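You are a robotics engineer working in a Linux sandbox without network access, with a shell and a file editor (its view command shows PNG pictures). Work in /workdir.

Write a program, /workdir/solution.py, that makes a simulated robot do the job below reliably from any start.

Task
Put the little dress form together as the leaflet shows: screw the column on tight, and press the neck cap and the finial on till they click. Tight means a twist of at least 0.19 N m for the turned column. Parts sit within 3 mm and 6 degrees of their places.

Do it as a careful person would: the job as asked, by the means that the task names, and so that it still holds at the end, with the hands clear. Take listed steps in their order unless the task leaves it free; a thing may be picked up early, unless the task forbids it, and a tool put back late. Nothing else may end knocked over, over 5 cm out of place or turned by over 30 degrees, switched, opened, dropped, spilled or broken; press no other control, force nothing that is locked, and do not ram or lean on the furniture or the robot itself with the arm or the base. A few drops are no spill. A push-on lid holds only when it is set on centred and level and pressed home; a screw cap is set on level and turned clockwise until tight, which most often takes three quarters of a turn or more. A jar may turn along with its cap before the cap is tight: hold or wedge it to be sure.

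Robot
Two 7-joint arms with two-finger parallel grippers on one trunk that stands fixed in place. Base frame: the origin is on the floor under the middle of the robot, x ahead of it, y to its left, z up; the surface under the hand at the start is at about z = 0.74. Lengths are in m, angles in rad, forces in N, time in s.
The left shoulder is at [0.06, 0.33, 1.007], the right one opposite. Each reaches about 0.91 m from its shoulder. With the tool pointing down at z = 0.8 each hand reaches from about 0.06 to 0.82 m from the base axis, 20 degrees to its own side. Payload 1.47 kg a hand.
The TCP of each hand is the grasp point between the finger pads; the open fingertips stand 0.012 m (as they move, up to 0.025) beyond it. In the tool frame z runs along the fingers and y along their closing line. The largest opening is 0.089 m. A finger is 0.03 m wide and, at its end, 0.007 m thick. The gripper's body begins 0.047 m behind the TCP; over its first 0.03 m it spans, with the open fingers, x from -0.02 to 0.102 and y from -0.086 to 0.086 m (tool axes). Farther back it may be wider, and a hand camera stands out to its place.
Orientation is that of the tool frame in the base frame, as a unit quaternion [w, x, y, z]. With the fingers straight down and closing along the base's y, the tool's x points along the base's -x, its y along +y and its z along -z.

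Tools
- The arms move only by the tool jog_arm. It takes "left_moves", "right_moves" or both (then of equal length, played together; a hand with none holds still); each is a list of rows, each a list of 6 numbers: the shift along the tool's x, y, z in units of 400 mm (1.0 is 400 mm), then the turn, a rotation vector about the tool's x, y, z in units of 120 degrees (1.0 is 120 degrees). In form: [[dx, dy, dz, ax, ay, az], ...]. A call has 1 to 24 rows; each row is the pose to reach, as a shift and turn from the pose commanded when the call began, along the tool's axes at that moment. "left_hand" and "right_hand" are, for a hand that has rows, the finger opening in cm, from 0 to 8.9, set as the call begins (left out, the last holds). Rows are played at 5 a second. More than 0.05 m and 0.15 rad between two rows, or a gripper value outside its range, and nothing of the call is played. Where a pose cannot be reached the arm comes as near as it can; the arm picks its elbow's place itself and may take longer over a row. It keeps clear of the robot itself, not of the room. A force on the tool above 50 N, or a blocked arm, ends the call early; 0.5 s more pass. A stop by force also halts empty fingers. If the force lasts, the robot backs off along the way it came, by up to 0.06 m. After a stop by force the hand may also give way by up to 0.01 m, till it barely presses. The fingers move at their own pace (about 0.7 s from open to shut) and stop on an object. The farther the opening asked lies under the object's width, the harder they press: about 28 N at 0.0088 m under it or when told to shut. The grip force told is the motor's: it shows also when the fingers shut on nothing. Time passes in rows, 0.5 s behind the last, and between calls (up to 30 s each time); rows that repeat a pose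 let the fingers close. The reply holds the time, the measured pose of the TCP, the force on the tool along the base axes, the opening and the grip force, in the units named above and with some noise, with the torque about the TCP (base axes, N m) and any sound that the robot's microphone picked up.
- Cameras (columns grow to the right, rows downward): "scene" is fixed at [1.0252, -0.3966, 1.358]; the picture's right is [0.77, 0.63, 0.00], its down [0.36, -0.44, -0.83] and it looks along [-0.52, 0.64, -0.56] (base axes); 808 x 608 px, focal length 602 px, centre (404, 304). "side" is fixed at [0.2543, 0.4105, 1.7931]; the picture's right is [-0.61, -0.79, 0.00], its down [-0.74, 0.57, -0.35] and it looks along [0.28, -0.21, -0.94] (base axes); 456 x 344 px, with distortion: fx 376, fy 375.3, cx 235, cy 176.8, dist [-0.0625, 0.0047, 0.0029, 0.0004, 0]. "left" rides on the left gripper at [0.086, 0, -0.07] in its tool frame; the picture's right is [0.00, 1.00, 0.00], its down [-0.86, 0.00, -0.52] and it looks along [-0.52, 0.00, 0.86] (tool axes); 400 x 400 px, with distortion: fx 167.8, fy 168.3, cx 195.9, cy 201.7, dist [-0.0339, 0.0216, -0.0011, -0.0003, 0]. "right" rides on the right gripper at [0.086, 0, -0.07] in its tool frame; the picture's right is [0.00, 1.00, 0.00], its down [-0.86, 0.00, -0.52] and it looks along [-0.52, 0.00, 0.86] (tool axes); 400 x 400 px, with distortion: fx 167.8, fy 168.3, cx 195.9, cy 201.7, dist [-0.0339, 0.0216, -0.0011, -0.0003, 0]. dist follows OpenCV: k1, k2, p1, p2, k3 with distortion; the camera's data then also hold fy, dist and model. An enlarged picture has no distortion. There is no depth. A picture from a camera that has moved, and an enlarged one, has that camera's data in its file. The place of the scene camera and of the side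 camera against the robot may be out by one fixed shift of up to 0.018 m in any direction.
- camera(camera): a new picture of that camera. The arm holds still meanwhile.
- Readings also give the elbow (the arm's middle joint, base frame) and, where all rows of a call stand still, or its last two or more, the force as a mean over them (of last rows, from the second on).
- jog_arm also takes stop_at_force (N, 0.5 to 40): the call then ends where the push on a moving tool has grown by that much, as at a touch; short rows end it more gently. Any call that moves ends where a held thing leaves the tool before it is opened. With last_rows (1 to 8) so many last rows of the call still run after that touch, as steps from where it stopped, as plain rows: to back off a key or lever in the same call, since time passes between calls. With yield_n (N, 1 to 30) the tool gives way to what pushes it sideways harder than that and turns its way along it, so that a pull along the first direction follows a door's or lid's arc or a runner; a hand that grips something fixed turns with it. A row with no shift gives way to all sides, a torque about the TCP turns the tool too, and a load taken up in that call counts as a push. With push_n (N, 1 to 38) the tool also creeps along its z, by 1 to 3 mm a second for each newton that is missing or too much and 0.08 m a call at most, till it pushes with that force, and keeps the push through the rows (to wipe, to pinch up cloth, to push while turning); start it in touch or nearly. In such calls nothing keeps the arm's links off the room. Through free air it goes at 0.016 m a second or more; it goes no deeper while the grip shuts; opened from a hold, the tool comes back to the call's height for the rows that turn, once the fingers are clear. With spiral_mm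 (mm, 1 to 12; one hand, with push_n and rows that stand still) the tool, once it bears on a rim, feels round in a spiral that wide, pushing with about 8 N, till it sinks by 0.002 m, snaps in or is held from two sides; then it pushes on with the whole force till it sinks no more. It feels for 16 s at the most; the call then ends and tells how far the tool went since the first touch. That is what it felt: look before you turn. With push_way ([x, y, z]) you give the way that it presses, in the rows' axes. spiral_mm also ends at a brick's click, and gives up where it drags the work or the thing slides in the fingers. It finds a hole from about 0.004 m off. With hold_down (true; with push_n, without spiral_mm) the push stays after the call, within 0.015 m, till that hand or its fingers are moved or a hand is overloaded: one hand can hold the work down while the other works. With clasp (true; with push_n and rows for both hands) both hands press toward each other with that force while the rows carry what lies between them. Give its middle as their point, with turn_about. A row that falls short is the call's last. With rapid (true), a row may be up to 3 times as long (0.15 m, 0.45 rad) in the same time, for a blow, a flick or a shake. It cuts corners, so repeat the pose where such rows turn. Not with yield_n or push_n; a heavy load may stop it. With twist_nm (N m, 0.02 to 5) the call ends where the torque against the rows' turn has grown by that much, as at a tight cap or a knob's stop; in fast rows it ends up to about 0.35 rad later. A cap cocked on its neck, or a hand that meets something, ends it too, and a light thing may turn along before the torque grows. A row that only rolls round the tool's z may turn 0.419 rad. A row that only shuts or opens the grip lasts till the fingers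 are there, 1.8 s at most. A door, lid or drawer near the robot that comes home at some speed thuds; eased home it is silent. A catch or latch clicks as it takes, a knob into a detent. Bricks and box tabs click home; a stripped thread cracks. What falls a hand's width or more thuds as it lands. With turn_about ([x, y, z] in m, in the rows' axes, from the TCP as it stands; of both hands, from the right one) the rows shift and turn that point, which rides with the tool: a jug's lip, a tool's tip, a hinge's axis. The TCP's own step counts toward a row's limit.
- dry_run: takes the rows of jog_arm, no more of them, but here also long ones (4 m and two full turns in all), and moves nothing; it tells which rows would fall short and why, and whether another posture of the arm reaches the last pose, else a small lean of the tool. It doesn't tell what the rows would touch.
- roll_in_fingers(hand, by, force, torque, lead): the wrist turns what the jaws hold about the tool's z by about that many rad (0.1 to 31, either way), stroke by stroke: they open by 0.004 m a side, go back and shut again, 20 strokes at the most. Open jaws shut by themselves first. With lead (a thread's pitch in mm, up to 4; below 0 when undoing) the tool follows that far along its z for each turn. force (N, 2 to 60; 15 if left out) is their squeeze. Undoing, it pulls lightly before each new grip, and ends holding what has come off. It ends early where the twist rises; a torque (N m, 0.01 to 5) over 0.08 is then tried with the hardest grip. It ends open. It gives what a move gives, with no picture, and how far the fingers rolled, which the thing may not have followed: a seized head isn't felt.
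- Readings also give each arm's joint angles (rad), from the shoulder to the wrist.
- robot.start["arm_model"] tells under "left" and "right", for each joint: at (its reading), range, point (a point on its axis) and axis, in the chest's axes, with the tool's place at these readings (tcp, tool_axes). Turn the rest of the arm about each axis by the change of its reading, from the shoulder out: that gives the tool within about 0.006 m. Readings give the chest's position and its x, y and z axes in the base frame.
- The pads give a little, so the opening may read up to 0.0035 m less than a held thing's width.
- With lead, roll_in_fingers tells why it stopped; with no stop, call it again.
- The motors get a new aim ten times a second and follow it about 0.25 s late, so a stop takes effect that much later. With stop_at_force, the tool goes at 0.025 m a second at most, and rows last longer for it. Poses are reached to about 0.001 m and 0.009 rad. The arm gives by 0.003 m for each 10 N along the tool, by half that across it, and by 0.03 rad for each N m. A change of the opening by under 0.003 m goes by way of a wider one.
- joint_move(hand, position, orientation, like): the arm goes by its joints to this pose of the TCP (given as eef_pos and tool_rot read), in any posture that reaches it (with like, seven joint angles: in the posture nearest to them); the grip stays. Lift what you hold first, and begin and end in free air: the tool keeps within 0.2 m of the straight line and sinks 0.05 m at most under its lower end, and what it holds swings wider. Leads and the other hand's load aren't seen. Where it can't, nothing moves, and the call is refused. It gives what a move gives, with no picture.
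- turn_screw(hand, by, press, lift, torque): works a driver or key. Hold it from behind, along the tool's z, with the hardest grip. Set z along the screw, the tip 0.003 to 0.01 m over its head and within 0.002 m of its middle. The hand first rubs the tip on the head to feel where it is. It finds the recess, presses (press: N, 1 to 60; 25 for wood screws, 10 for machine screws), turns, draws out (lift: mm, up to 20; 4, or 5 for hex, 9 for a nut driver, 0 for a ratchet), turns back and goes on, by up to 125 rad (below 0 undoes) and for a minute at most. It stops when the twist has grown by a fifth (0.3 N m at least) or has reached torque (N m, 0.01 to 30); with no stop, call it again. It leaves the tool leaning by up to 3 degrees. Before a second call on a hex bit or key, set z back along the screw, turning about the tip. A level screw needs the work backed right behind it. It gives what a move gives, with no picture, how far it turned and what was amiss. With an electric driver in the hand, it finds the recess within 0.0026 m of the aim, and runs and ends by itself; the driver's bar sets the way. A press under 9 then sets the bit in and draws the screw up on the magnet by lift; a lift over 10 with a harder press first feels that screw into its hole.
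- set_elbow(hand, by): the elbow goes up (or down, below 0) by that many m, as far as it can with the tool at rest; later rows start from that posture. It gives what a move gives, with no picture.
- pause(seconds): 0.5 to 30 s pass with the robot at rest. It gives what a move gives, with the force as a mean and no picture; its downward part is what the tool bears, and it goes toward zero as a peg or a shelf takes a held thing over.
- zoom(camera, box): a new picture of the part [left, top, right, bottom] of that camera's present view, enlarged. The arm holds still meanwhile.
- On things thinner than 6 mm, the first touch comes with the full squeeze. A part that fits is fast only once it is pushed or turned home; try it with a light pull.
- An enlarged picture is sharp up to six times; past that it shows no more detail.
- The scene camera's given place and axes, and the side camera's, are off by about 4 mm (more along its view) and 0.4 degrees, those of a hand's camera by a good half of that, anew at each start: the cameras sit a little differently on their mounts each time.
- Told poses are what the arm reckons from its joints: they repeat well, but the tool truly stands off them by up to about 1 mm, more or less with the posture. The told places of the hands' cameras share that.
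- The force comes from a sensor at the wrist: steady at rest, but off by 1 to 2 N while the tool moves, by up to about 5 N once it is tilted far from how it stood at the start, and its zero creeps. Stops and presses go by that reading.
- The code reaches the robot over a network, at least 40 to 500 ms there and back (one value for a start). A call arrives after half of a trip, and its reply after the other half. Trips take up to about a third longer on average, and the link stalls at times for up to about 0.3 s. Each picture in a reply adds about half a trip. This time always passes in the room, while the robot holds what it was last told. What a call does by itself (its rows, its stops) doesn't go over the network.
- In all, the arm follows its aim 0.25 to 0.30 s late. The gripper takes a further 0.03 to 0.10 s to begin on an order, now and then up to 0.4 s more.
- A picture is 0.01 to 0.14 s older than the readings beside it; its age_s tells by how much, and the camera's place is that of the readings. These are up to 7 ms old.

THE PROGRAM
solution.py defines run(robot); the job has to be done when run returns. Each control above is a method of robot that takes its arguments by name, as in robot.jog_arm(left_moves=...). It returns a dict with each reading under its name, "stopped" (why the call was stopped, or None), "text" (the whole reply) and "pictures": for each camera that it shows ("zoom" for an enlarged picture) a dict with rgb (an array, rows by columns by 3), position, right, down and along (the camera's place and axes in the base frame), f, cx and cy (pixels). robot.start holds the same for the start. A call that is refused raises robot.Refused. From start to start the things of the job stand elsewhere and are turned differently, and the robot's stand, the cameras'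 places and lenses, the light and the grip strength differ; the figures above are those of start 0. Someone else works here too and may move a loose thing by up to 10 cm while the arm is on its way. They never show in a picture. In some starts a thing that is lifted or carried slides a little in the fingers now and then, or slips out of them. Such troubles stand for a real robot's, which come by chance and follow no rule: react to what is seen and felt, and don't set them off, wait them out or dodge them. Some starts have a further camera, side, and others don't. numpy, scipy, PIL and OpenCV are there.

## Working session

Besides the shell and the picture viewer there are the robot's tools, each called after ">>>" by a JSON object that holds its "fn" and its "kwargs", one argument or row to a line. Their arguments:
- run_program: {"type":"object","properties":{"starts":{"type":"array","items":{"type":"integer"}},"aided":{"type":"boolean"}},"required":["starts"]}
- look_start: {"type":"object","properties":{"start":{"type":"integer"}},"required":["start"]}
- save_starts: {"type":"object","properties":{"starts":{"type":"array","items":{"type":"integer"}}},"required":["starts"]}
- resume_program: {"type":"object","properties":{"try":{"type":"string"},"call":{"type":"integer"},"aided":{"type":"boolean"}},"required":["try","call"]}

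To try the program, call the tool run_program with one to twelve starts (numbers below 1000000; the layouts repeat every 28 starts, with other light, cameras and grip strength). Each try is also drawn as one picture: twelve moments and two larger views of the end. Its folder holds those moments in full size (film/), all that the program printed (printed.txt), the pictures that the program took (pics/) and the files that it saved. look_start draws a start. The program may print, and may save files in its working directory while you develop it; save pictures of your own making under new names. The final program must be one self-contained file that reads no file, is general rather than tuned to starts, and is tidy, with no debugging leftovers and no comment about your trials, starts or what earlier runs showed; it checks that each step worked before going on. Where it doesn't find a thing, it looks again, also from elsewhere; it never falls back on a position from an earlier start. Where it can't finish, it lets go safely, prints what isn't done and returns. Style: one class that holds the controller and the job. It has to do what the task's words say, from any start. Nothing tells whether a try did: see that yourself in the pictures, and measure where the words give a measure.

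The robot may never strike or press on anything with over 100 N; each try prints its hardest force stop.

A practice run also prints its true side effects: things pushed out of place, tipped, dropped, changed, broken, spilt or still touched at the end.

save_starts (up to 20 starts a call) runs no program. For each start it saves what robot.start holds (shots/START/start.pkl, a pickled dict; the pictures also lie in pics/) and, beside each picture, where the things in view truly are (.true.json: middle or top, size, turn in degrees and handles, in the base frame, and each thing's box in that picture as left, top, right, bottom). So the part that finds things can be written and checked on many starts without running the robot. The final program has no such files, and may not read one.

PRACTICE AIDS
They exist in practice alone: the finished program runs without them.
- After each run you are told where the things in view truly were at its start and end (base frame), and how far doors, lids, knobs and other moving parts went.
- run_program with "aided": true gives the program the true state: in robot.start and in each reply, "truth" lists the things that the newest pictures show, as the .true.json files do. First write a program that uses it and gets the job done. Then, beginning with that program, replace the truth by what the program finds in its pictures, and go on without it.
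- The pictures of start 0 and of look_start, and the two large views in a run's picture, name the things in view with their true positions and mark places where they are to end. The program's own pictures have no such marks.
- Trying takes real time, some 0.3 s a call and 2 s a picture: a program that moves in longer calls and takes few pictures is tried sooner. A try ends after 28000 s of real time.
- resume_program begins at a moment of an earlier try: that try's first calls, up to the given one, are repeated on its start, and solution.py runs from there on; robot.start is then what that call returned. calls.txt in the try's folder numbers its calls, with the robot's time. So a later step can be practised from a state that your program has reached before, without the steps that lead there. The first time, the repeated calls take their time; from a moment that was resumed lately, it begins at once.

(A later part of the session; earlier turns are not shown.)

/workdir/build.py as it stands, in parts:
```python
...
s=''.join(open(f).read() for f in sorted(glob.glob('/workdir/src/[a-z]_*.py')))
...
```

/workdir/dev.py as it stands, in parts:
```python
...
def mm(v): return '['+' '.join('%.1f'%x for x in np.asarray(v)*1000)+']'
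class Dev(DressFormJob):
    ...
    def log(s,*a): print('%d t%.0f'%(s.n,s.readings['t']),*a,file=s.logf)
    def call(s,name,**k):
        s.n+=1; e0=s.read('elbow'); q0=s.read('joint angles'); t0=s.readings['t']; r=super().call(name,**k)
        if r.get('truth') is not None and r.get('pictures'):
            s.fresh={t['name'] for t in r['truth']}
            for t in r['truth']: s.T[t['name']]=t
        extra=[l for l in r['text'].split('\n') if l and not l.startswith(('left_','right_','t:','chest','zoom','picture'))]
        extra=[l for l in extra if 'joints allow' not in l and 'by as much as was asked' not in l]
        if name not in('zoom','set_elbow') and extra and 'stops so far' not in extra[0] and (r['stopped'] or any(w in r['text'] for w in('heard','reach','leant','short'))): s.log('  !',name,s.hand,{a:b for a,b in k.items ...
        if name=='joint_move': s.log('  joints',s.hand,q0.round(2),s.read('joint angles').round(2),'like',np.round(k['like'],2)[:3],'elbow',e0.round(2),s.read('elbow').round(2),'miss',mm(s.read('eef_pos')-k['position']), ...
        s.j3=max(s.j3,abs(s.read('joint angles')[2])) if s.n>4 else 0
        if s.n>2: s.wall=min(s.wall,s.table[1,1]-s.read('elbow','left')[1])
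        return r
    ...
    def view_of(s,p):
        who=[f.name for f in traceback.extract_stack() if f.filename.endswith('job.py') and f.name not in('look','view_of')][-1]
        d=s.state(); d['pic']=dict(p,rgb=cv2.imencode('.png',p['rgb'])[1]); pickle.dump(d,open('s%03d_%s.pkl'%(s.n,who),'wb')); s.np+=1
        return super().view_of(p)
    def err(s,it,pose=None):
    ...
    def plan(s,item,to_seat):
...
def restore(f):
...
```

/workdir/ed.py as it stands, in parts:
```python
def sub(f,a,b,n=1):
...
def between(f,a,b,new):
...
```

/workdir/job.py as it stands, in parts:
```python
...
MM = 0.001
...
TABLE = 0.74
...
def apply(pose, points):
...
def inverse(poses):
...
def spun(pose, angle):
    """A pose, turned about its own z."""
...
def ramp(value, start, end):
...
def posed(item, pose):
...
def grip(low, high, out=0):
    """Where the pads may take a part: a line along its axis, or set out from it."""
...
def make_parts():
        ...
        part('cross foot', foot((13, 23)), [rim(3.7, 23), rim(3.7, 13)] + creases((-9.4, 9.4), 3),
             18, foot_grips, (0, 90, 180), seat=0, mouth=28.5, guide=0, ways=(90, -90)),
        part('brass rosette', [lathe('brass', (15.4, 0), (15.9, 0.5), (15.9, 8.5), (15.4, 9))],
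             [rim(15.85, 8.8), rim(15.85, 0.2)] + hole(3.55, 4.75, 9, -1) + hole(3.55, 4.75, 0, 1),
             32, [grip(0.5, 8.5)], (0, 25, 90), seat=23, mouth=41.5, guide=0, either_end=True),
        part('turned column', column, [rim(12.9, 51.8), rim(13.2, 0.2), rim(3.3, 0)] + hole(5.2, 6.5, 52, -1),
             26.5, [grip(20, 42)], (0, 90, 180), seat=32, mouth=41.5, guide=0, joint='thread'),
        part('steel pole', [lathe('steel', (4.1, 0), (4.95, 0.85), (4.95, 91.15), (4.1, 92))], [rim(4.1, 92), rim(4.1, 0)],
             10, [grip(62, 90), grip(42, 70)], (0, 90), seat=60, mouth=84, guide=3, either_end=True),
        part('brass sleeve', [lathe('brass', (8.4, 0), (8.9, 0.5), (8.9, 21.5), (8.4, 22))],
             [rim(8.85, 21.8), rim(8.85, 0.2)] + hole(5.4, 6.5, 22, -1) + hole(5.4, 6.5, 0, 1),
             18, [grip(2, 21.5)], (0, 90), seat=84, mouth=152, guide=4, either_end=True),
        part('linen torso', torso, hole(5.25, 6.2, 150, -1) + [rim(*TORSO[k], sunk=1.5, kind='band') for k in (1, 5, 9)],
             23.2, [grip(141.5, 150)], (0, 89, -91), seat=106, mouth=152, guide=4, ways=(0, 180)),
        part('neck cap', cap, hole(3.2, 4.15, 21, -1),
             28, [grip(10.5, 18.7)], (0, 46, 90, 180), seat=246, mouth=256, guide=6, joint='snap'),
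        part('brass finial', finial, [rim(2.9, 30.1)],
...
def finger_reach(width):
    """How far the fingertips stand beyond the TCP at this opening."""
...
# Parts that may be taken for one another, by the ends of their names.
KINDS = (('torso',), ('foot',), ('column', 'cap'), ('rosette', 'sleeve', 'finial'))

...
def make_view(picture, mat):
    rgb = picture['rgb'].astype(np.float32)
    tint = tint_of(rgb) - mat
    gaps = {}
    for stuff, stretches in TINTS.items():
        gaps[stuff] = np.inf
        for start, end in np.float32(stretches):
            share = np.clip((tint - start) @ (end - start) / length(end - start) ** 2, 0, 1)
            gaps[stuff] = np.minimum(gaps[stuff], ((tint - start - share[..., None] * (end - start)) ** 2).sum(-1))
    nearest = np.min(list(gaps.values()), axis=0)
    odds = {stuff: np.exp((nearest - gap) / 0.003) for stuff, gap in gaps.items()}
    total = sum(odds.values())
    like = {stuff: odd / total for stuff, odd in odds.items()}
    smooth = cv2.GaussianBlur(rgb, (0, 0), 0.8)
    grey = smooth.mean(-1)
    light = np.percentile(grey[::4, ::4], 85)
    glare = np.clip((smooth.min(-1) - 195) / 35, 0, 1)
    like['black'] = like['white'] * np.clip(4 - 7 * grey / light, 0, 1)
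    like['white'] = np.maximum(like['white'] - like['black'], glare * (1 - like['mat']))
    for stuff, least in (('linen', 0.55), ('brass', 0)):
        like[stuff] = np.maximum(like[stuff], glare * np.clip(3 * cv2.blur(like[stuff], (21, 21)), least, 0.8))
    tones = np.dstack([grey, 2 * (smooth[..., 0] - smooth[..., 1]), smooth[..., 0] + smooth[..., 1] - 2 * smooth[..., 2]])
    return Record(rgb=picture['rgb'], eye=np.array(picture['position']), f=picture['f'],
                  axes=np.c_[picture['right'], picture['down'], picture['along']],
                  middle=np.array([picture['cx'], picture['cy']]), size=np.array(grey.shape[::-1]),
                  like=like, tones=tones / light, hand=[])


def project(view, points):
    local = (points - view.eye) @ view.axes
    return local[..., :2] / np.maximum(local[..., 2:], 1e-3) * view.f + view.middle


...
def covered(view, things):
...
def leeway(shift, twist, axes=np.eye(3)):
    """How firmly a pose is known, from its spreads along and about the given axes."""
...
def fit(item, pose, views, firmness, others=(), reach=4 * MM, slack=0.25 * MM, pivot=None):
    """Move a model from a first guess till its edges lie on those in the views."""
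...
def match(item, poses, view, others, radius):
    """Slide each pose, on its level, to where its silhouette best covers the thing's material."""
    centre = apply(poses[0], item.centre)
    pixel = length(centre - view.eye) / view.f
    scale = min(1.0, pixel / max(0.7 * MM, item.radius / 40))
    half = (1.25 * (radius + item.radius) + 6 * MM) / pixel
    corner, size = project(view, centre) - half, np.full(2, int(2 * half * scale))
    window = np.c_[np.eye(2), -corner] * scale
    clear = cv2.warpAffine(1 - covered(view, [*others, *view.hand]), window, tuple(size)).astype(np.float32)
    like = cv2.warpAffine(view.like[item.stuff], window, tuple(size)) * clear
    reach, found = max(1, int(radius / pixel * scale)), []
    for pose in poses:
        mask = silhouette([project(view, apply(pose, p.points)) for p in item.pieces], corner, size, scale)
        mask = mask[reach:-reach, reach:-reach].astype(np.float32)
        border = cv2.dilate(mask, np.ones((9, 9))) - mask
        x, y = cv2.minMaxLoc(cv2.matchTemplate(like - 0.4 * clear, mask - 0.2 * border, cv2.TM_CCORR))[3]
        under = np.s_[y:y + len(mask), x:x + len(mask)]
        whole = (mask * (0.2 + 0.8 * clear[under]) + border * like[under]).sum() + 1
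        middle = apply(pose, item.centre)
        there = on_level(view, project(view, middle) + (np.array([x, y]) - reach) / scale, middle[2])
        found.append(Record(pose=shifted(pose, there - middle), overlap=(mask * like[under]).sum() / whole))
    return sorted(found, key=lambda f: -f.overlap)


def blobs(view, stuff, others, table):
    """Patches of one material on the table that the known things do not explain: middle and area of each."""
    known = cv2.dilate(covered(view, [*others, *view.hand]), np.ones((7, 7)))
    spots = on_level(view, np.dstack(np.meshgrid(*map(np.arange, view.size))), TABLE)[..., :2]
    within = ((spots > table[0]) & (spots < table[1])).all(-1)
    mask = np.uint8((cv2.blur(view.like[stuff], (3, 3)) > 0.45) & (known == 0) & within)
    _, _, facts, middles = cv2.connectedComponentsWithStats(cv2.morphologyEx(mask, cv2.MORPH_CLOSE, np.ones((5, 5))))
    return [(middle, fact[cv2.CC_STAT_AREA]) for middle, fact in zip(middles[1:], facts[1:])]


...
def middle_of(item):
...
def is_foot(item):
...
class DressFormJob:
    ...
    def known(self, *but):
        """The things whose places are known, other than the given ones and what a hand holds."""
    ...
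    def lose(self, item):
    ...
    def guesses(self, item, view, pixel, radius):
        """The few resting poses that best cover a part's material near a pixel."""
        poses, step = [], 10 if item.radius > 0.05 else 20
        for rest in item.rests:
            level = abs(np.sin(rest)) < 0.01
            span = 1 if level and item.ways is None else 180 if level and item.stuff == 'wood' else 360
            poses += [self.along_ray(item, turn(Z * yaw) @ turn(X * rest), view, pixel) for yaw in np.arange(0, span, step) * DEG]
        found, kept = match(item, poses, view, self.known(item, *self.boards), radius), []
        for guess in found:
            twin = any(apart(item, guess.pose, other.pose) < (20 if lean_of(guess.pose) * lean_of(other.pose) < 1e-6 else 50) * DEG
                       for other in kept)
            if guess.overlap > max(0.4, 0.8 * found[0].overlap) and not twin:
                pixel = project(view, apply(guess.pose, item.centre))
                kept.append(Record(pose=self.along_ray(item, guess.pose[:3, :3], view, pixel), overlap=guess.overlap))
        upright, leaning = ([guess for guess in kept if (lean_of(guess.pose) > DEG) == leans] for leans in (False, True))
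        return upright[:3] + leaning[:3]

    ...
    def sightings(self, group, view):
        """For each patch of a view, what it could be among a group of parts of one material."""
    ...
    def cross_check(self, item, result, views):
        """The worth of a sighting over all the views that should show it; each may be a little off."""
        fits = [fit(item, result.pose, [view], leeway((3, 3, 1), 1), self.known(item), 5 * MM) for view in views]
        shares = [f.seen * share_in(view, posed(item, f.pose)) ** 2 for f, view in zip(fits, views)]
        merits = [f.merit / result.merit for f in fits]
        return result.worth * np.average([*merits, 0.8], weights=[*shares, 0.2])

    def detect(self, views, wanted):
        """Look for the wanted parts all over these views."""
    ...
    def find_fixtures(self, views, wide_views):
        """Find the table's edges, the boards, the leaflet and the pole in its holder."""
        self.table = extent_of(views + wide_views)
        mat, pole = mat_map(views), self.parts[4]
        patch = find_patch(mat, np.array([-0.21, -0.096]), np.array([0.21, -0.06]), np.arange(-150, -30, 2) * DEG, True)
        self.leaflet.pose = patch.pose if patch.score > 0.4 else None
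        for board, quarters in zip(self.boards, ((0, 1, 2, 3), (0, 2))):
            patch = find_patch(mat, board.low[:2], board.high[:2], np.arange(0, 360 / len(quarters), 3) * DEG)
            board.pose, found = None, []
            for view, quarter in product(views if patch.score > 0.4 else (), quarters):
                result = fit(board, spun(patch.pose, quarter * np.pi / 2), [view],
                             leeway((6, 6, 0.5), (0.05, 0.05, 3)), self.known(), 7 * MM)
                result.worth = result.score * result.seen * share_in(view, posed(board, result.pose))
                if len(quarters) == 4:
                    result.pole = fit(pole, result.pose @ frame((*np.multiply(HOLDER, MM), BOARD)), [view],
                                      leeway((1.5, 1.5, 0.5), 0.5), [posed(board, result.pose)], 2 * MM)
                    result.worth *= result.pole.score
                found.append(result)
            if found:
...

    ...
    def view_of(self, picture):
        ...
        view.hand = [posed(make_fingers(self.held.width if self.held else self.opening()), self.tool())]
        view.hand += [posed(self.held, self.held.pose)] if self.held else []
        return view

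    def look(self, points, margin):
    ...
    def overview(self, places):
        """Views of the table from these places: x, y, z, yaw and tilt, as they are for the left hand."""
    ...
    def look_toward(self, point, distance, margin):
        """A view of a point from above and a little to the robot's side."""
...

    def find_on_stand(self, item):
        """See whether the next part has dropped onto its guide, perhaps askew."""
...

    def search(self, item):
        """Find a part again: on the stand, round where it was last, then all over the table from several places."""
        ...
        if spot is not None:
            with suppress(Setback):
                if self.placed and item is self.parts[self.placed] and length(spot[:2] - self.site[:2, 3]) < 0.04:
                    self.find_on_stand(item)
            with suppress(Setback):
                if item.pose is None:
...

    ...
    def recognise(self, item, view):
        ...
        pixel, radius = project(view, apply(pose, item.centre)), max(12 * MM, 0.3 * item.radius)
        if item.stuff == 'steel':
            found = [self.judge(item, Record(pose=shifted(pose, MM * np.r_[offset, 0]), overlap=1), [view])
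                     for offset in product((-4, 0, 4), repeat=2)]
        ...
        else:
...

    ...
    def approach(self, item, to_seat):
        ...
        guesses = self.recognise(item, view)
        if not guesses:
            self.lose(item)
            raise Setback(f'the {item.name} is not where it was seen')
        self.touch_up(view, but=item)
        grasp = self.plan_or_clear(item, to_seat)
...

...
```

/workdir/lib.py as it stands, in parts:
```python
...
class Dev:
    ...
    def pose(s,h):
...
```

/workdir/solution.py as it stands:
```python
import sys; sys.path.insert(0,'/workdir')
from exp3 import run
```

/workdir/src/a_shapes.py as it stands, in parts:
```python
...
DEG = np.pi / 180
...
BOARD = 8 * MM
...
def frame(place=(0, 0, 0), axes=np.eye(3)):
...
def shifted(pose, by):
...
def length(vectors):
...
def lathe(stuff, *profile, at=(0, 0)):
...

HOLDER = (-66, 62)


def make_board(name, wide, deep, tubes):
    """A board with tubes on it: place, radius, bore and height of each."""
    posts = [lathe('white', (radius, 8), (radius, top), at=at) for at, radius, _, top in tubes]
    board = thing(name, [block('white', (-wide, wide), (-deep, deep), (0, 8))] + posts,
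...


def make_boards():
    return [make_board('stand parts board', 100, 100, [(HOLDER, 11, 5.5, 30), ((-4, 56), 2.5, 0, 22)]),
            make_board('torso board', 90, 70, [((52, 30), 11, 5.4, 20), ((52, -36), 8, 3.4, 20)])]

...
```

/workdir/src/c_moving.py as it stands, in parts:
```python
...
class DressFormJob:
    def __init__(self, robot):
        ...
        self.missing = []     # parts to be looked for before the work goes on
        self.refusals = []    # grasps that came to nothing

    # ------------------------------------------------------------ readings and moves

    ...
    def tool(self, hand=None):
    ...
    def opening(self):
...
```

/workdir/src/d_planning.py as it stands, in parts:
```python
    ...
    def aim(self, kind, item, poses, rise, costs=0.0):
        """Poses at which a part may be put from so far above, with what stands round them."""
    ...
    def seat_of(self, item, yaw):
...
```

```bash
cd /workdir; export OMP_NUM_THREADS=1 OPENBLAS_NUM_THREADS=1; ls runs/023_start*/*look_toward*; cat > tmp/p1.py <<'E'
from dev import *
import glob
ims=[]
for k in (0,10,13,2,7,9):
    f=glob.glob('runs/023_start%d/*look_toward*'%k)[0]
    j,v=restore(f); t=j.T['steel pole']; print(k,t['centre'],t.get('tilt'),v.size,project(v,np.array(t['centre'])).round(), round(v.f))
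    ims.append(cv2.resize(v.rgb,(440,440))[...,::-1])
cv2.imwrite('tmp/p1.png',np.vstack([np.hstack(ims[:3]),np.hstack(ims[3:])]))
E
python tmp/p1.py
```

```text
runs/023_start0/s067_look_toward.pkl
runs/023_start10/s065_look_toward.pkl
runs/023_start13/s067_look_toward.pkl
runs/023_start2/s065_look_toward.pkl
runs/023_start7/s075_look_toward.pkl
runs/023_start9/s065_look_toward.pkl
0 [0.519, 0.535, 0.745] 90 [400 400] [199. 119.] 249
10 [0.499, 0.389, 0.745] 90 [400 400] [197. 106.] 249
13 [0.528, 0.552, 0.745] 90 [400 400] [198. 116.] 249
2 [0.607, 0.369, 0.745] 90 [400 400] [195. 119.] 249
7 [0.575, 0.515, 0.745] 90 [400 400] [202. 139.] 249
9 [0.498, 0.396, 0.745] 90 [400 400] [200. 122.] 249
```

View /workdir/tmp/p1.png

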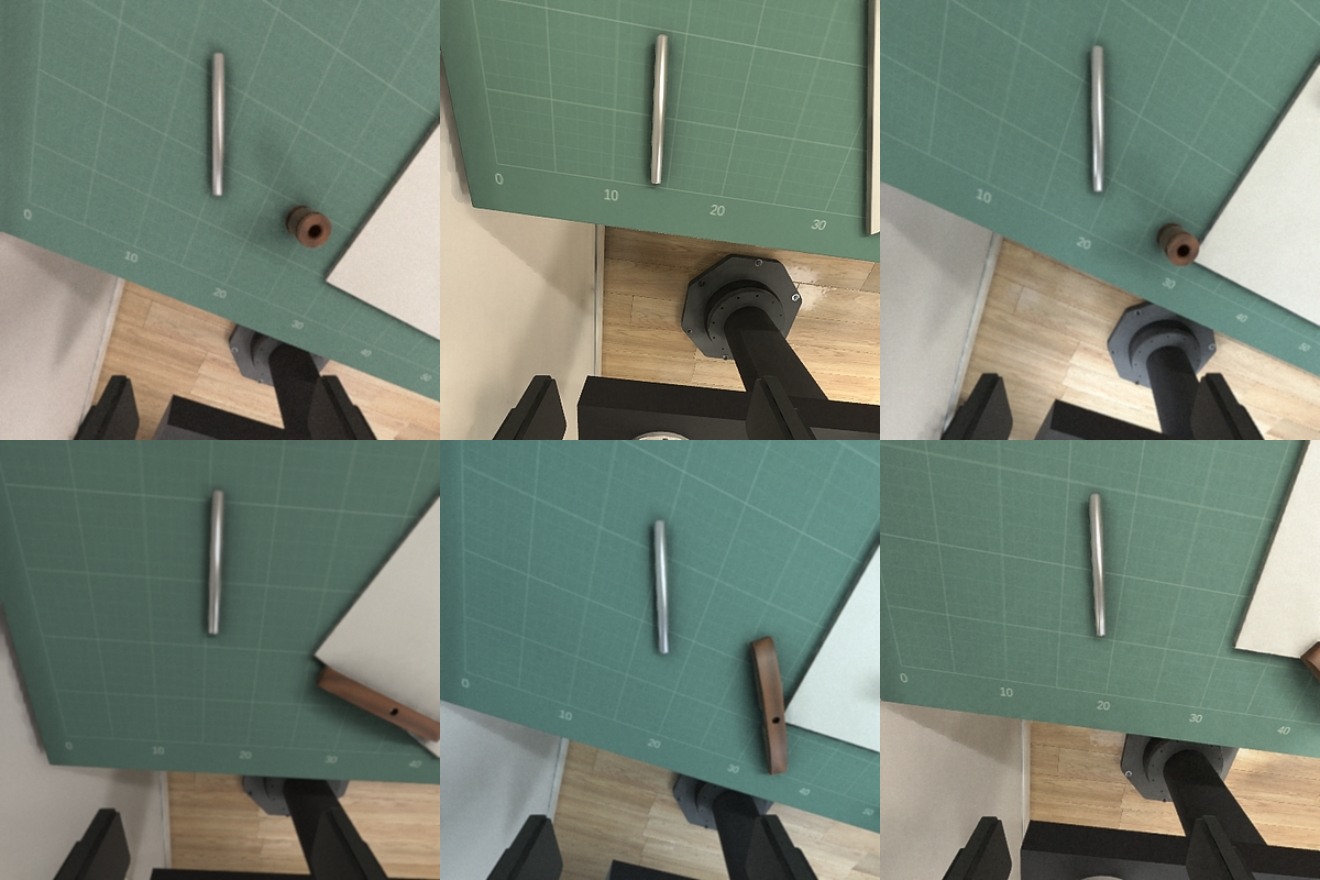

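```bash
cd /workdir; nproc; free -g | head -2; cat ed.py; cat build.py; cat tmp/d1.py; cp -r src tmp/src_v4
```

```text
2
               total        used        free      shared  buff/cache   available
Mem:               3           0           3           0           0           3
def sub(f,a,b,n=1):
    s=open(f).read(); assert s.count(a)==n,(f,a,s.count(a)); open(f,'w').write(s.replace(a,b))
def between(f,a,b,new):
    s=open(f).read(); i=s.index(a); k=s.index(b,i) if b else len(s); open(f,'w').write(s[:i]+new+s[k:])
A,B,C,D,E,F=['/workdir/src/'+n for n in('a_shapes.py','b_vision.py','c_moving.py','d_planning.py','e_seeing.py','f_job.py')]
import glob,sys
s=''.join(open(f).read() for f in sorted(glob.glob('/workdir/src/[a-z]_*.py')))
open('/workdir/job.py','w').write(s)
if 'final' in sys.argv: open('/workdir/solution.py','w').write(s)
from dev import *
import glob
fs=sorted(glob.glob('runs/022_start8/s0[0-4]*overview.pkl'))[:4]
out=[]
j0,_=restore(sorted(glob.glob('runs/022_start8/s*approach.pkl'))[0]); it=j0.parts[6]; t=j0.T[it.name]; print(t)
for f in fs:
    j,v=restore(f); p=project(v,np.array(t['centre'])); print(f,v.size,p)
    if not in_picture(v,p): continue
    x,y=p.astype(int); c=np.s_[max(y-150,0):y+150,max(x-150,0):x+150]
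    a=np.hstack([cv2.resize(v.rgb[c],(300,300)),cv2.resize(np.uint8(np.dstack([v.like['linen'],v.like['mat'],v.like['wood']])[c]*255),(300,300))]); out.append(a)
    for pixel,count in blobs(v,'linen',j0.known(*j0.boards),j0.table):
        spot=on_level(v,pixel,TABLE+0.015); area=count*(length(spot-v.eye)/v.f)**2
        if area>0.001:
            print('  blob',pixel.round(),round(area,4))
            for g in j0.guesses(it,v,pixel,0.06):
                r=j0.judge(it,g,[v]); print('     ',round(g.overlap,2),j0.err(it,r.pose),'sc%.2f merit%.2f worth%.2f'%(r.score,r.merit,r.worth))
cv2.imwrite('tmp/v.png',np.vstack(out)[...,::-1])
```

```bash
cd /workdir; export OMP_NUM_THREADS=1 OPENBLAS_NUM_THREADS=1; cat > tmp/e33.py <<'E'
from ed import *
sub(B,"KINDS = (('torso',), ('foot',), ('column', 'cap'), ('rosette', 'sleeve', 'finial'))","KINDS = (('torso',), ('foot',), ('column', 'cap'), ('rosette', 'sleeve', 'finial'), ('pole',))")
sub(B,'''def project(view, points):''','''def likeness(view, stuff):
    """Where a view shows a material. Steel has no tint: it is what is narrow, and grey on the mat or dark on a board."""
    if stuff != 'steel':
        return view.like[stuff]
    kernel = np.ones((int(0.025 * view.f / (view.eye[2] - TABLE)),) * 2)
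    grey = view.like['white'] + view.like['black']
    darker = cv2.morphologyEx(view.tones[..., 0], cv2.MORPH_BLACKHAT, kernel)
    on_board = cv2.morphologyEx(grey, cv2.MORPH_OPEN, kernel)
    return grey - on_board + on_board * ramp(darker, 0.08, 0.2)


def project(view, points):''')
sub(B,"like = cv2.warpAffine(view.like[item.stuff], window","like = cv2.warpAffine(likeness(view, item.stuff), window")
sub(B,"mask = np.uint8((cv2.blur(view.like[stuff], (3, 3))","mask = np.uint8((cv2.blur(likeness(view, stuff), (3, 3))")
E
python tmp/e33.py; python build.py; cat > tmp/p2.py <<'E'
from dev import *
import glob
ims=[]
for k in (0,10,13,2,7,9):
    f=glob.glob('runs/023_start%d/*look_toward*'%k)[0]
    j,v=restore(f); it=j.parts[4]; t0=time.process_time(); j.detect([v],[it]); print(k,j.err(it),'%.1fs'%(time.process_time()-t0))
    if it.pose is not None:
        t0=time.process_time(); j.placed=4; j.parts[0].pose=j.site.copy(); j.parts[1].pose=spun(j.site,np.pi/2)
        for p in j.parts[2:4]: p.pose=j.seat_of(p,0)
        g=j.plan(it,True); print('   ',g and (g.hand,g.aim.kind,round(g.cost,1),np.degrees(np.arccos(-g.tool[2,2])).round(),mm(apply(inverse(g.hold),Z*finger_reach(it.width)))),'%.1fs'%(time.process_time()-t0))
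    fs=sorted(glob.glob('runs/023_start%d/s*overview.pkl'%k))[4:]; vs=[restore(x)[1] for x in fs]
    j,_=restore(f); it=j.parts[4]; t0=time.process_time(); j.detect(vs,[it]); print('   ov',len(vs),j.err(it),'%.1fs'%(time.process_time()-t0))
    if k in(0,2): 
        for w in (v,vs[0]): ims.append(np.vstack([cv2.resize(w.rgb,(330,330))[...,::-1],cv2.cvtColor(cv2.resize(np.uint8(likeness(w,'steel').clip(0,1)*255),(330,330)),cv2.COLOR_GRAY2BGR)]))
cv2.imwrite('tmp/p1.png',np.hstack(ims))
E
python tmp/p2.py
```

```text
0 e[-0.8 2.4 41.0] t0.0/90 0.2s
    ('left', 'seat', np.float64(0.5), np.float64(0.0), '[0.0 0.0 41.0]') 1.6s
   ov 3 e[-0.2 6.9 2.1] t92.8/90 1.4s
10 e[-2.3 -184.2 8.0] t90.0/90 0.2s
    ('left', 'seat', np.float64(6.2), np.float64(30.0), '[3.4 0.0 72.2]') 1.1s
   ov 2 e[129.5 -643.2 49.3] t5.9/90 1.1s
13 e[0.2 0.6 -0.2] t90.0/90 0.3s
    ('left', 'seat', np.float64(6.3), np.float64(30.0), '[3.4 0.0 52.2]') 1.0s
   ov 3 e[106.7 -656.1 49.4] t3.4/90 1.4s
2 e[-151.9 -268.7 8.0] t90.0/90 0.2s
    ('left', 'seat', np.float64(3.9), np.float64(30.0), '[-2.2 0.0 74.8]') 1.0s
   ov 2 e[-69.4 -319.5 7.9] t90.0/90 1.1s
7 e[-2.9 1.5 41.0] t0.0/90 0.3s
    ('left', 'seat', np.float64(1.3), np.float64(0.0), '[-10.0 0.0 75.0]') 10.9s
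   ov 4 e[1.2 -0.9 -0.1] t90.0/90 1.7s
9 e[0.6 2.2 -0.3] t90.0/90 0.2s
    ('left', 'seat', np.float64(6.4), np.float64(30.0), '[3.4 0.0 52.2]') 1.1s
   ov 3 e[-0.8 1.4 -0.1] t90.0/90 1.4s
```

View /workdir/tmp/p1.png

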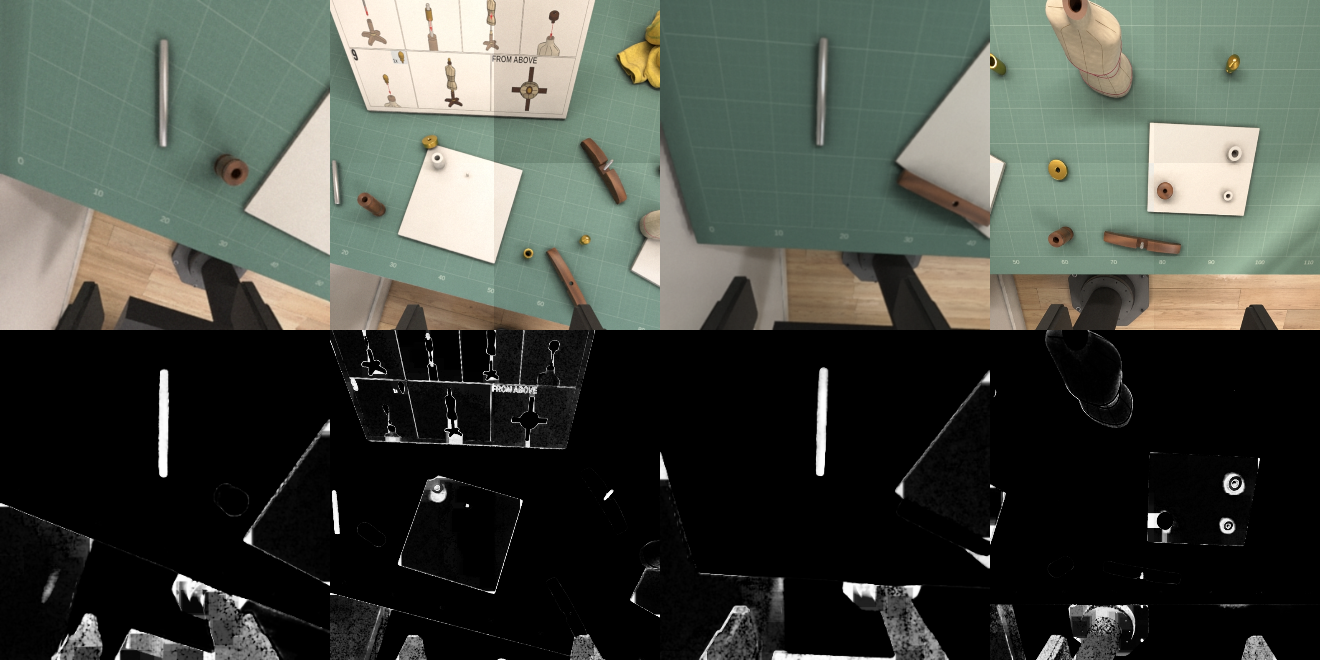

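```bash
cd /workdir; export OMP_NUM_THREADS=1 OPENBLAS_NUM_THREADS=1; cat > tmp/e34.py <<'E'
from ed import *
between(B,'def likeness','def project','''def likeness(view, stuff):
    """Where a view shows a material. Steel has no tint: it is what is narrow, and grey on the mat or dark on a board."""
    if stuff != 'steel':
        return view.like[stuff]
    wide, thin = (np.ones((int(size * MM * view.f / (view.eye[2] - TABLE)) | 1,) * 2) for size in (25, 4.5))
    grey = view.like['white'] + view.like['black']
    darker = cv2.morphologyEx(view.tones[..., 0], cv2.MORPH_BLACKHAT, wide)
    board = cv2.morphologyEx(grey, cv2.MORPH_OPEN, wide)
    rods = cv2.morphologyEx(grey - board + board * ramp(darker, 0.08, 0.2), cv2.MORPH_CLOSE, thin)
    return cv2.morphologyEx(rods, cv2.MORPH_OPEN, thin)


''')
sub(A,"10, [grip(62, 90), grip(42, 70)], (0, 90), seat=60","10, [grip(62, 90), grip(42, 70)], (90,), seat=60")
E
python tmp/e34.py; python build.py; cat > tmp/p2.py <<'E'
from dev import *
import glob
def cands(j,vs,it):
    out=[]; it.pose=None
    for v in vs:
        for patch in j.sightings([it],v):
            r=max((r for _,r in patch),key=lambda r:r.worth); out.append((r.worth,'%.2f x%.2f ov%.2f sc%.2f %s'%(r.worth,j.cross_check(it,r,vs),r.guess.overlap,r.score,j.err(it,r.pose))))
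    for o in sorted(out)[::-1][:3]: print('      ',o[1])
for k in (0,10,13,2,7,9):
    f=glob.glob('runs/023_start%d/*look_toward*'%k)[0]
    j,v=restore(f); it=j.parts[4]; print(k); cands(j,[v],it)
    fs=sorted(glob.glob('runs/023_start%d/s*overview.pkl'%k))[4:]; vs=[restore(x)[1] for x in fs]
    print('   ov'); cands(j,vs,it)
E
python tmp/p2.py
```

```text
0
       0.42 x0.41 ov0.56 sc0.60 e[-1.2 1.2 -0.4] t90.0/90
   ov
       0.41 x0.39 ov0.59 sc0.55 e[-0.2 6.9 2.1] t92.8/90
10
       0.50 x0.40 ov0.62 sc0.65 e[-3.4 -180.3 8.0] t90.0/90
       0.45 x0.45 ov0.58 sc0.63 e[-0.1 -0.1 -0.1] t90.0/90
   ov
13
       0.45 x0.44 ov0.69 sc0.58 e[0.2 0.6 -0.2] t90.0/90
   ov
       0.29 x0.25 ov0.46 sc0.49 e[165.3 -640.4 8.0] t90.0/90
2
       0.48 x0.43 ov0.45 sc0.65 e[-151.9 -268.4 8.0] t90.0/90
       0.26 x0.25 ov0.47 sc0.40 e[0.6 1.0 -0.1] t90.0/90
   ov
       0.43 x0.29 ov0.42 sc0.61 e[-69.0 -319.7 8.0] t90.0/90
7
       0.43 x0.38 ov0.52 sc0.63 e[-0.8 0.9 4.7] t83.9/90
   ov
       0.35 x0.34 ov0.52 sc0.50 e[1.2 -0.9 -0.1] t90.0/90
       0.35 x0.29 ov0.41 sc0.57 e[-166.1 -466.8 -0.0] t90.0/90
       0.28 x0.33 ov0.55 sc0.39 e[2.0 -1.5 -0.0] t90.0/90
9
       0.45 x0.44 ov0.77 sc0.55 e[0.5 2.1 -0.3] t90.0/90
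   ov
       0.38 x0.38 ov0.70 sc0.47 e[-0.8 1.4 -0.1] t90.0/90
```

```bash
cd /workdir; export OMP_NUM_THREADS=1 OPENBLAS_NUM_THREADS=1; cat > tmp/e35.py <<'E'
from ed import *
sub(B,"rods = cv2.morphologyEx(grey - board + board * ramp(darker, 0.08, 0.2), cv2.MORPH_CLOSE, thin)","rods = cv2.morphologyEx(grey - board + cv2.erode(board, thin, iterations=4) * ramp(darker, 0.08, 0.2), cv2.MORPH_CLOSE, thin)")
sub(E,"poses, step = [], 10 if item.radius > 0.05 else 20","poses, step = [], 4 if item.stuff == 'steel' else 10 if item.radius > 0.05 else 20")
sub(E,"span = 1 if level and item.ways is None else 180 if level and item.stuff == 'wood' else 360","span = 1 if level and item.ways is None else 180 if level and is_foot(item) or item.stuff == 'steel' else 360")
E
python tmp/e35.py; python build.py; python tmp/p2.py
```

```text
0
       0.54 x0.51 ov0.85 sc0.63 e[-1.2 0.9 -0.5] t90.0/90
   ov
       0.46 x0.44 ov0.75 sc0.55 e[-0.1 6.9 2.1] t92.8/90
10
       0.53 x0.52 ov0.73 sc0.66 e[-0.3 -0.1 -0.2] t90.0/90
       0.46 x0.41 ov0.62 sc0.63 e[1.0 -180.1 8.0] t90.0/90
   ov
13
       0.51 x0.50 ov0.86 sc0.58 e[0.4 -0.1 -0.4] t90.0/90
   ov
       0.30 x0.26 ov0.47 sc0.49 e[165.3 -640.4 8.0] t90.0/90
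2
       0.55 x0.48 ov0.49 sc0.92 e[-145.2 -252.5 7.9] t90.0/90
       0.54 x0.53 ov0.79 sc0.65 e[0.7 -0.5 -0.3] t90.0/90
   ov
       0.42 x0.24 ov0.41 sc0.60 e[-69.0 -319.5 7.9] t90.0/90
7
       0.55 x0.51 ov0.86 sc0.63 e[-0.3 1.0 -0.4] t90.0/90
   ov
       0.62 x0.53 ov0.79 sc0.73 e[0.6 2.1 -0.1] t90.0/90
       0.53 x0.53 ov0.75 sc0.65 e[1.2 4.3 2.1] t92.7/90
9
       0.45 x0.44 ov0.77 sc0.55 e[0.5 2.1 -0.3] t90.0/90
   ov
       0.38 x0.38 ov0.70 sc0.47 e[-0.8 1.4 -0.1] t90.0/90
       0.31 x0.30 ov0.41 sc0.52 e[0.3 -644.6 8.0] t90.0/90
```

```bash
cd /workdir; export OMP_NUM_THREADS=1 OPENBLAS_NUM_THREADS=1; cat > tmp/e36.py <<'E'
from ed import *
between(B,'def likeness','def project','''def likeness(view, stuff):
    """Where a view shows a material. Steel has no tint of its own: it is what is grey on the mat, or dark on a board."""
    if stuff != 'steel':
        return view.like[stuff]
    wide, thin = (np.ones((int(size * MM * view.f / (view.eye[2] - TABLE)) | 1,) * 2) for size in (25, 4.5))
    board = covered(view, view.boards)
    darker = ramp(cv2.morphologyEx(view.tones[..., 0], cv2.MORPH_BLACKHAT, wide), 0.08, 0.2)
    stands_out = 1 - cv2.dilate(board, thin, iterations=2) + cv2.erode(board, thin, iterations=4) * darker
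    rods = cv2.morphologyEx((view.like['white'] + view.like['black']) * stands_out, cv2.MORPH_CLOSE, thin)
    return cv2.morphologyEx(rods, cv2.MORPH_OPEN, thin)


''')
sub(B,"like=like, tones=tones / light, hand=[])","like=like, tones=tones / light, hand=[], boards=[])")
sub(E,"        view.hand += [posed(self.held, self.held.pose)] if self.held else []\n","        view.hand += [posed(self.held, self.held.pose)] if self.held else []\n        view.boards = [board for board in self.boards if board.pose is not None]\n")
E
python tmp/e36.py; python build.py; python tmp/p2.py
```

```text
0
       0.54 x0.51 ov0.85 sc0.63 e[-1.2 0.9 -0.5] t90.0/90
   ov
       0.46 x0.44 ov0.75 sc0.55 e[-0.1 6.9 2.1] t92.8/90
10
       0.53 x0.52 ov0.73 sc0.66 e[-0.3 -0.1 -0.2] t90.0/90
       0.22 x0.21 ov0.53 sc0.32 e[-92.0 142.7 -0.1] t90.0/90
   ov
       0.53 x0.49 ov0.68 sc0.67 e[295.5 -339.7 -0.1] t90.0/90
13
       0.51 x0.50 ov0.86 sc0.58 e[0.4 -0.1 -0.4] t90.0/90
   ov
2
       0.54 x0.53 ov0.79 sc0.65 e[0.7 -0.5 -0.3] t90.0/90
   ov
7
       0.55 x0.51 ov0.86 sc0.63 e[-0.3 1.0 -0.4] t90.0/90
   ov
       0.66 x0.59 ov0.62 sc0.80 e[316.7 93.8 -0.2] t90.0/90
       0.62 x0.53 ov0.79 sc0.73 e[0.6 2.1 -0.1] t90.0/90
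       0.53 x0.53 ov0.75 sc0.65 e[1.2 4.3 2.1] t92.7/90
9
       0.45 x0.44 ov0.77 sc0.55 e[0.5 2.1 -0.3] t90.0/90
   ov
       0.38 x0.38 ov0.70 sc0.47 e[-0.8 1.4 -0.1] t90.0/90
       0.26 x0.25 ov0.59 sc0.35 e[392.5 -360.3 -0.1] t90.0/90
```

```bash
cd /workdir; export OMP_NUM_THREADS=1 OPENBLAS_NUM_THREADS=1; for k in 10 13 2; do ls runs/023_start$k/*overview* | xargs -n1 basename | tr '\n' ' '; echo; done; cat > tmp/p3.py <<'E'
from dev import *
import glob
ims=[]
for k in (10,13,2,7):
    fs=sorted(glob.glob('runs/023_start%d/s*overview.pkl'%k))[4:6]
    for f in fs:
        j,v=restore(f); t=j.T['steel pole']; im=v.rgb.copy(); l=likeness(v,'steel'); im[l>0.45]=(255,0,255)
        print(k,f[-17:],j.hand,project(v,np.array(t['centre'])).round(),v.size)
        ims.append(cv2.resize(im,(330,330))[...,::-1])
cv2.imwrite('tmp/p1.png',np.vstack([np.hstack(ims[0::2]),np.hstack(ims[1::2])]))
E
python tmp/p3.py
```

```text
s019_overview.pkl s026_overview.pkl s039_overview.pkl s071_overview.pkl s080_overview.pkl s087_overview.pkl 
s019_overview.pkl s032_overview.pkl s039_overview.pkl s073_overview.pkl s080_overview.pkl s088_overview.pkl s096_overview.pkl 
s019_overview.pkl s026_overview.pkl s039_overview.pkl s071_overview.pkl s080_overview.pkl s087_overview.pkl 
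10 s080_overview.pkl right [-412.  557.] [790 784]
10 s087_overview.pkl right [-320.  727.] [790 784]
13 s080_overview.pkl left [ -8. 414.] [790 784]
13 s088_overview.pkl right [-645.  522.] [790 784]
2 s080_overview.pkl right [-461.  410.] [790 784]
2 s087_overview.pkl right [-307.  592.] [790 784]
7 s081_overview.pkl left [ 44. 451.] [790 784]
7 s088_overview.pkl left [ 45. 370.] [790 784]
```

View /workdir/tmp/p1.png

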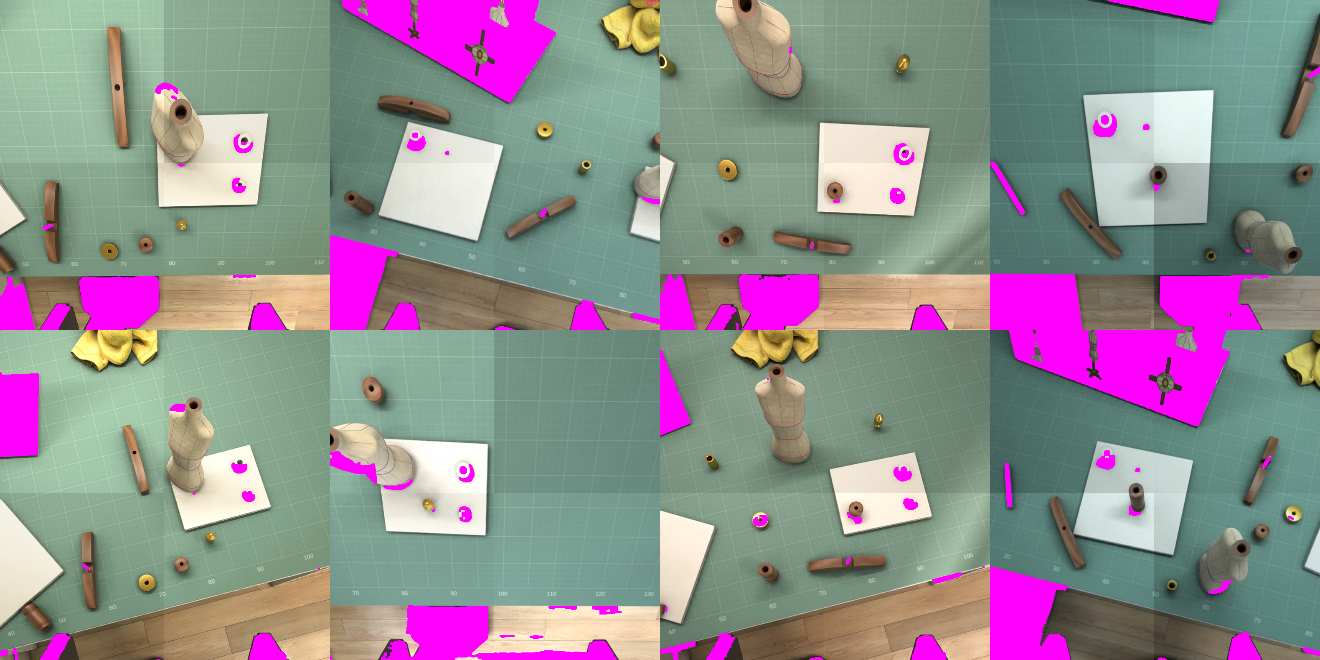

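```bash
cd /workdir; export OMP_NUM_THREADS=1 OPENBLAS_NUM_THREADS=1; cat > tmp/e37.py <<'E'
from ed import *
between(B,'def likeness','def project','''def likeness(view, stuff):
    """Where a view shows a material. Steel has no tint of its own: it is grey and narrow on the mat, or dark on a board."""
    if stuff != 'steel':
        return view.like[stuff]
    wide, thin = (np.ones((int(size * MM * view.f / (view.eye[2] - TABLE)) | 1,) * 2) for size in (25, 4.5))
    board, grey = covered(view, view.boards), view.like['white'] + view.like['black']
    narrow = cv2.morphologyEx(grey * (1 - cv2.dilate(board, thin, iterations=2)), cv2.MORPH_TOPHAT, wide)
    dark = grey * ramp(cv2.morphologyEx(view.tones[..., 0], cv2.MORPH_BLACKHAT, wide), 0.08, 0.2)
    rods = cv2.morphologyEx(narrow + dark * cv2.erode(board, thin, iterations=4), cv2.MORPH_CLOSE, thin)
    return cv2.morphologyEx(rods, cv2.MORPH_OPEN, thin)


''')
# false sightings are remembered
sub(C,"        self.refusals = []    # grasps that came to nothing\n","        self.refusals = []    # grasps that came to nothing\n        self.mirages = []     # places where a part was thought to be, and was not\n")
sub(E,"""        return result.worth * np.average([*merits, 0.8], weights=[*shares, 0.2])
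""","""        doubts = sum(length(place - apply(result.pose, item.centre)) < 0.015 for name, place in self.mirages if name == item.name)
        return result.worth * np.average([*merits, 0.8], weights=[*shares, 0.2]) * 0.7 ** doubts
""")
sub(F,"""        if not guesses:
            self.lose(item)
""","""        if not guesses:
            self.mirages.append((item.name, middle_of(item)))
            self.lose(item)
""")
between(E,"    def find_on_stand","    def search",'''    def find_among(self, item, poses):
        """See whether a part stands in one of these poses, which are all at one place."""
        view = self.look_toward(apply(poses[0], item.centre), 0.12 + 1.5 * item.radius, 0.03 + item.radius)
        best = max((fit(item, pose, [view], leeway((1.5, 1.5, 2), (1, 1, 5)), self.known()) for pose in poses),
                   key=lambda result: result.merit)
        if best.merit > 0.5:
            item.pose = best.pose

    def sockets(self, item):
        """Poses into which a part may have dropped: onto its guide, perhaps askew, or back into its holder."""
        if self.placed and item is self.parts[self.placed]:
            yaws = np.arange(0, 1 if item.ways is None else 180 if is_foot(item) else 360, 10) * DEG
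            rises = (0, 20 * MM) if is_foot(item) else (3 * MM * bool(item.joint),)
            yield [shifted(self.seat_of(item, yaw), Z * rise) for yaw, rise in product(yaws, rises)]
        if item.stuff == 'steel' and self.boards[0].pose is not None:
            yield [self.boards[0].pose @ HOLDER]

''')
sub(E,"""            with suppress(Setback):
                if self.placed and item is self.parts[self.placed] and length(spot[:2] - self.site[:2, 3]) < 0.04:
                    self.find_on_stand(item)
""","""            for poses in self.sockets(item):
                with suppress(Setback):
                    if item.pose is None and length(spot[:2] - poses[0][:2, 3]) < 0.04:
                        self.find_among(item, poses)
""")
sub(E,"result.pose @ frame((*np.multiply(HOLDER, MM), BOARD)), [view],","result.pose @ HOLDER, [view],")
sub(A,"HOLDER = (-66, 62)\n","# Where the pole stands on its board.\nHOLDER = frame((-66 * MM, 62 * MM, BOARD))\n")
sub(A,"[(HOLDER, 11, 5.5, 30),","[(HOLDER[:2, 3] / MM, 11, 5.5, 30),")
sub(A,"""    posts = [lathe('white', (radius, 8), (radius, top), at=at)""","""    posts = [lathe('white', (radius, 8), (radius, top), at=at)""")
E
python tmp/e37.py; python build.py; python tmp/p2.py; grep -n "at + \|+ at" src/a_shapes.py
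```

```text
0
       0.54 x0.51 ov0.85 sc0.63 e[-1.2 0.9 -0.5] t90.0/90
   ov
       0.46 x0.44 ov0.75 sc0.55 e[-0.1 6.9 2.1] t92.8/90
10
       0.53 x0.52 ov0.73 sc0.66 e[-0.3 -0.1 -0.2] t90.0/90
   ov
13
       0.51 x0.50 ov0.86 sc0.58 e[0.4 -0.1 -0.4] t90.0/90
   ov
2
       0.54 x0.53 ov0.79 sc0.65 e[0.7 -0.5 -0.3] t90.0/90
   ov
7
       0.55 x0.51 ov0.86 sc0.63 e[-0.3 1.0 -0.4] t90.0/90
   ov
       0.62 x0.53 ov0.79 sc0.73 e[0.6 2.1 -0.1] t90.0/90
       0.53 x0.53 ov0.75 sc0.65 e[1.2 4.3 2.1] t92.7/90
9
       0.45 x0.44 ov0.77 sc0.55 e[0.5 2.1 -0.3] t90.0/90
   ov
       0.38 x0.38 ov0.70 sc0.47 e[-0.8 1.4 -0.1] t90.0/90
109:    return np.c_[points * (radius, depth or radius) + at + (0, ahead), np.full(40, z)]
```

```bash
cd /workdir; export OMP_NUM_THREADS=1 OPENBLAS_NUM_THREADS=1; cat > tmp/e38.py <<'E'
from ed import *
sub(E,"        if item.stuff == 'steel':\n            found = [self.judge","        if item.stuff == 'steel' and abs(pose[2, 2]) > 0.9:\n            found = [self.judge")
sub('/workdir/dev.py',"f.name not in('look','view_of')][-1]","f.name not in('look','view_of')][-1:]; who=who[0] if who else 'x'")
E
python tmp/e38.py; python build.py; cat > drop.py <<'E'
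from dev import *
import dev,os,re
class Drop(Dev):
    def __init__(s,robot):
        super().__init__(robot)
        seed=int(robot.start['pictures']['scene']['rgb'].sum())%100000; r=np.random.default_rng(seed+SALT)
        s.drops={int(k):int(r.integers(1,8)) for k in r.choice(9,COUNT,replace=False,p=np.array(P)/sum(P))}; s.log('drops',s.drops,os.getcwd())
    def send(s,steps,width=None,**o):
        k=next((k for k,p in enumerate(s.parts) if p is s.held),None)
        if k in s.drops and width is None and length(np.array(steps)[-1,:3])>0.004:
            s.drops[k]-=1
            if s.drops[k]==0:
                del s.drops[k]; n=len(steps)//3
                if n: s.call('jog_arm',**{s.hand+'_moves':(np.array(steps[:n])/np.repeat((0.4,120*DEG),3)).tolist()},**o)
                s.log('DROP',s.held.name,'at',(s.tool()@s.hold)[:3,3].round(3))
                s.call('jog_arm',**{s.hand+'_moves':[[0]*6]*2,s.hand+'_hand':s.opening()*100+0.5})
                return super().send([np.zeros(6)],0)
        return super().send(steps,width,**o)
SALT,COUNT,P=0,2,[1,1,1,1,3,1,2,1,1]
def run(robot): dev.run(robot,Drop)
E
printf "import sys; sys.path.insert(0,'/workdir')\nfrom drop import run\n" > solution.py
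```

```text
(no output)
```

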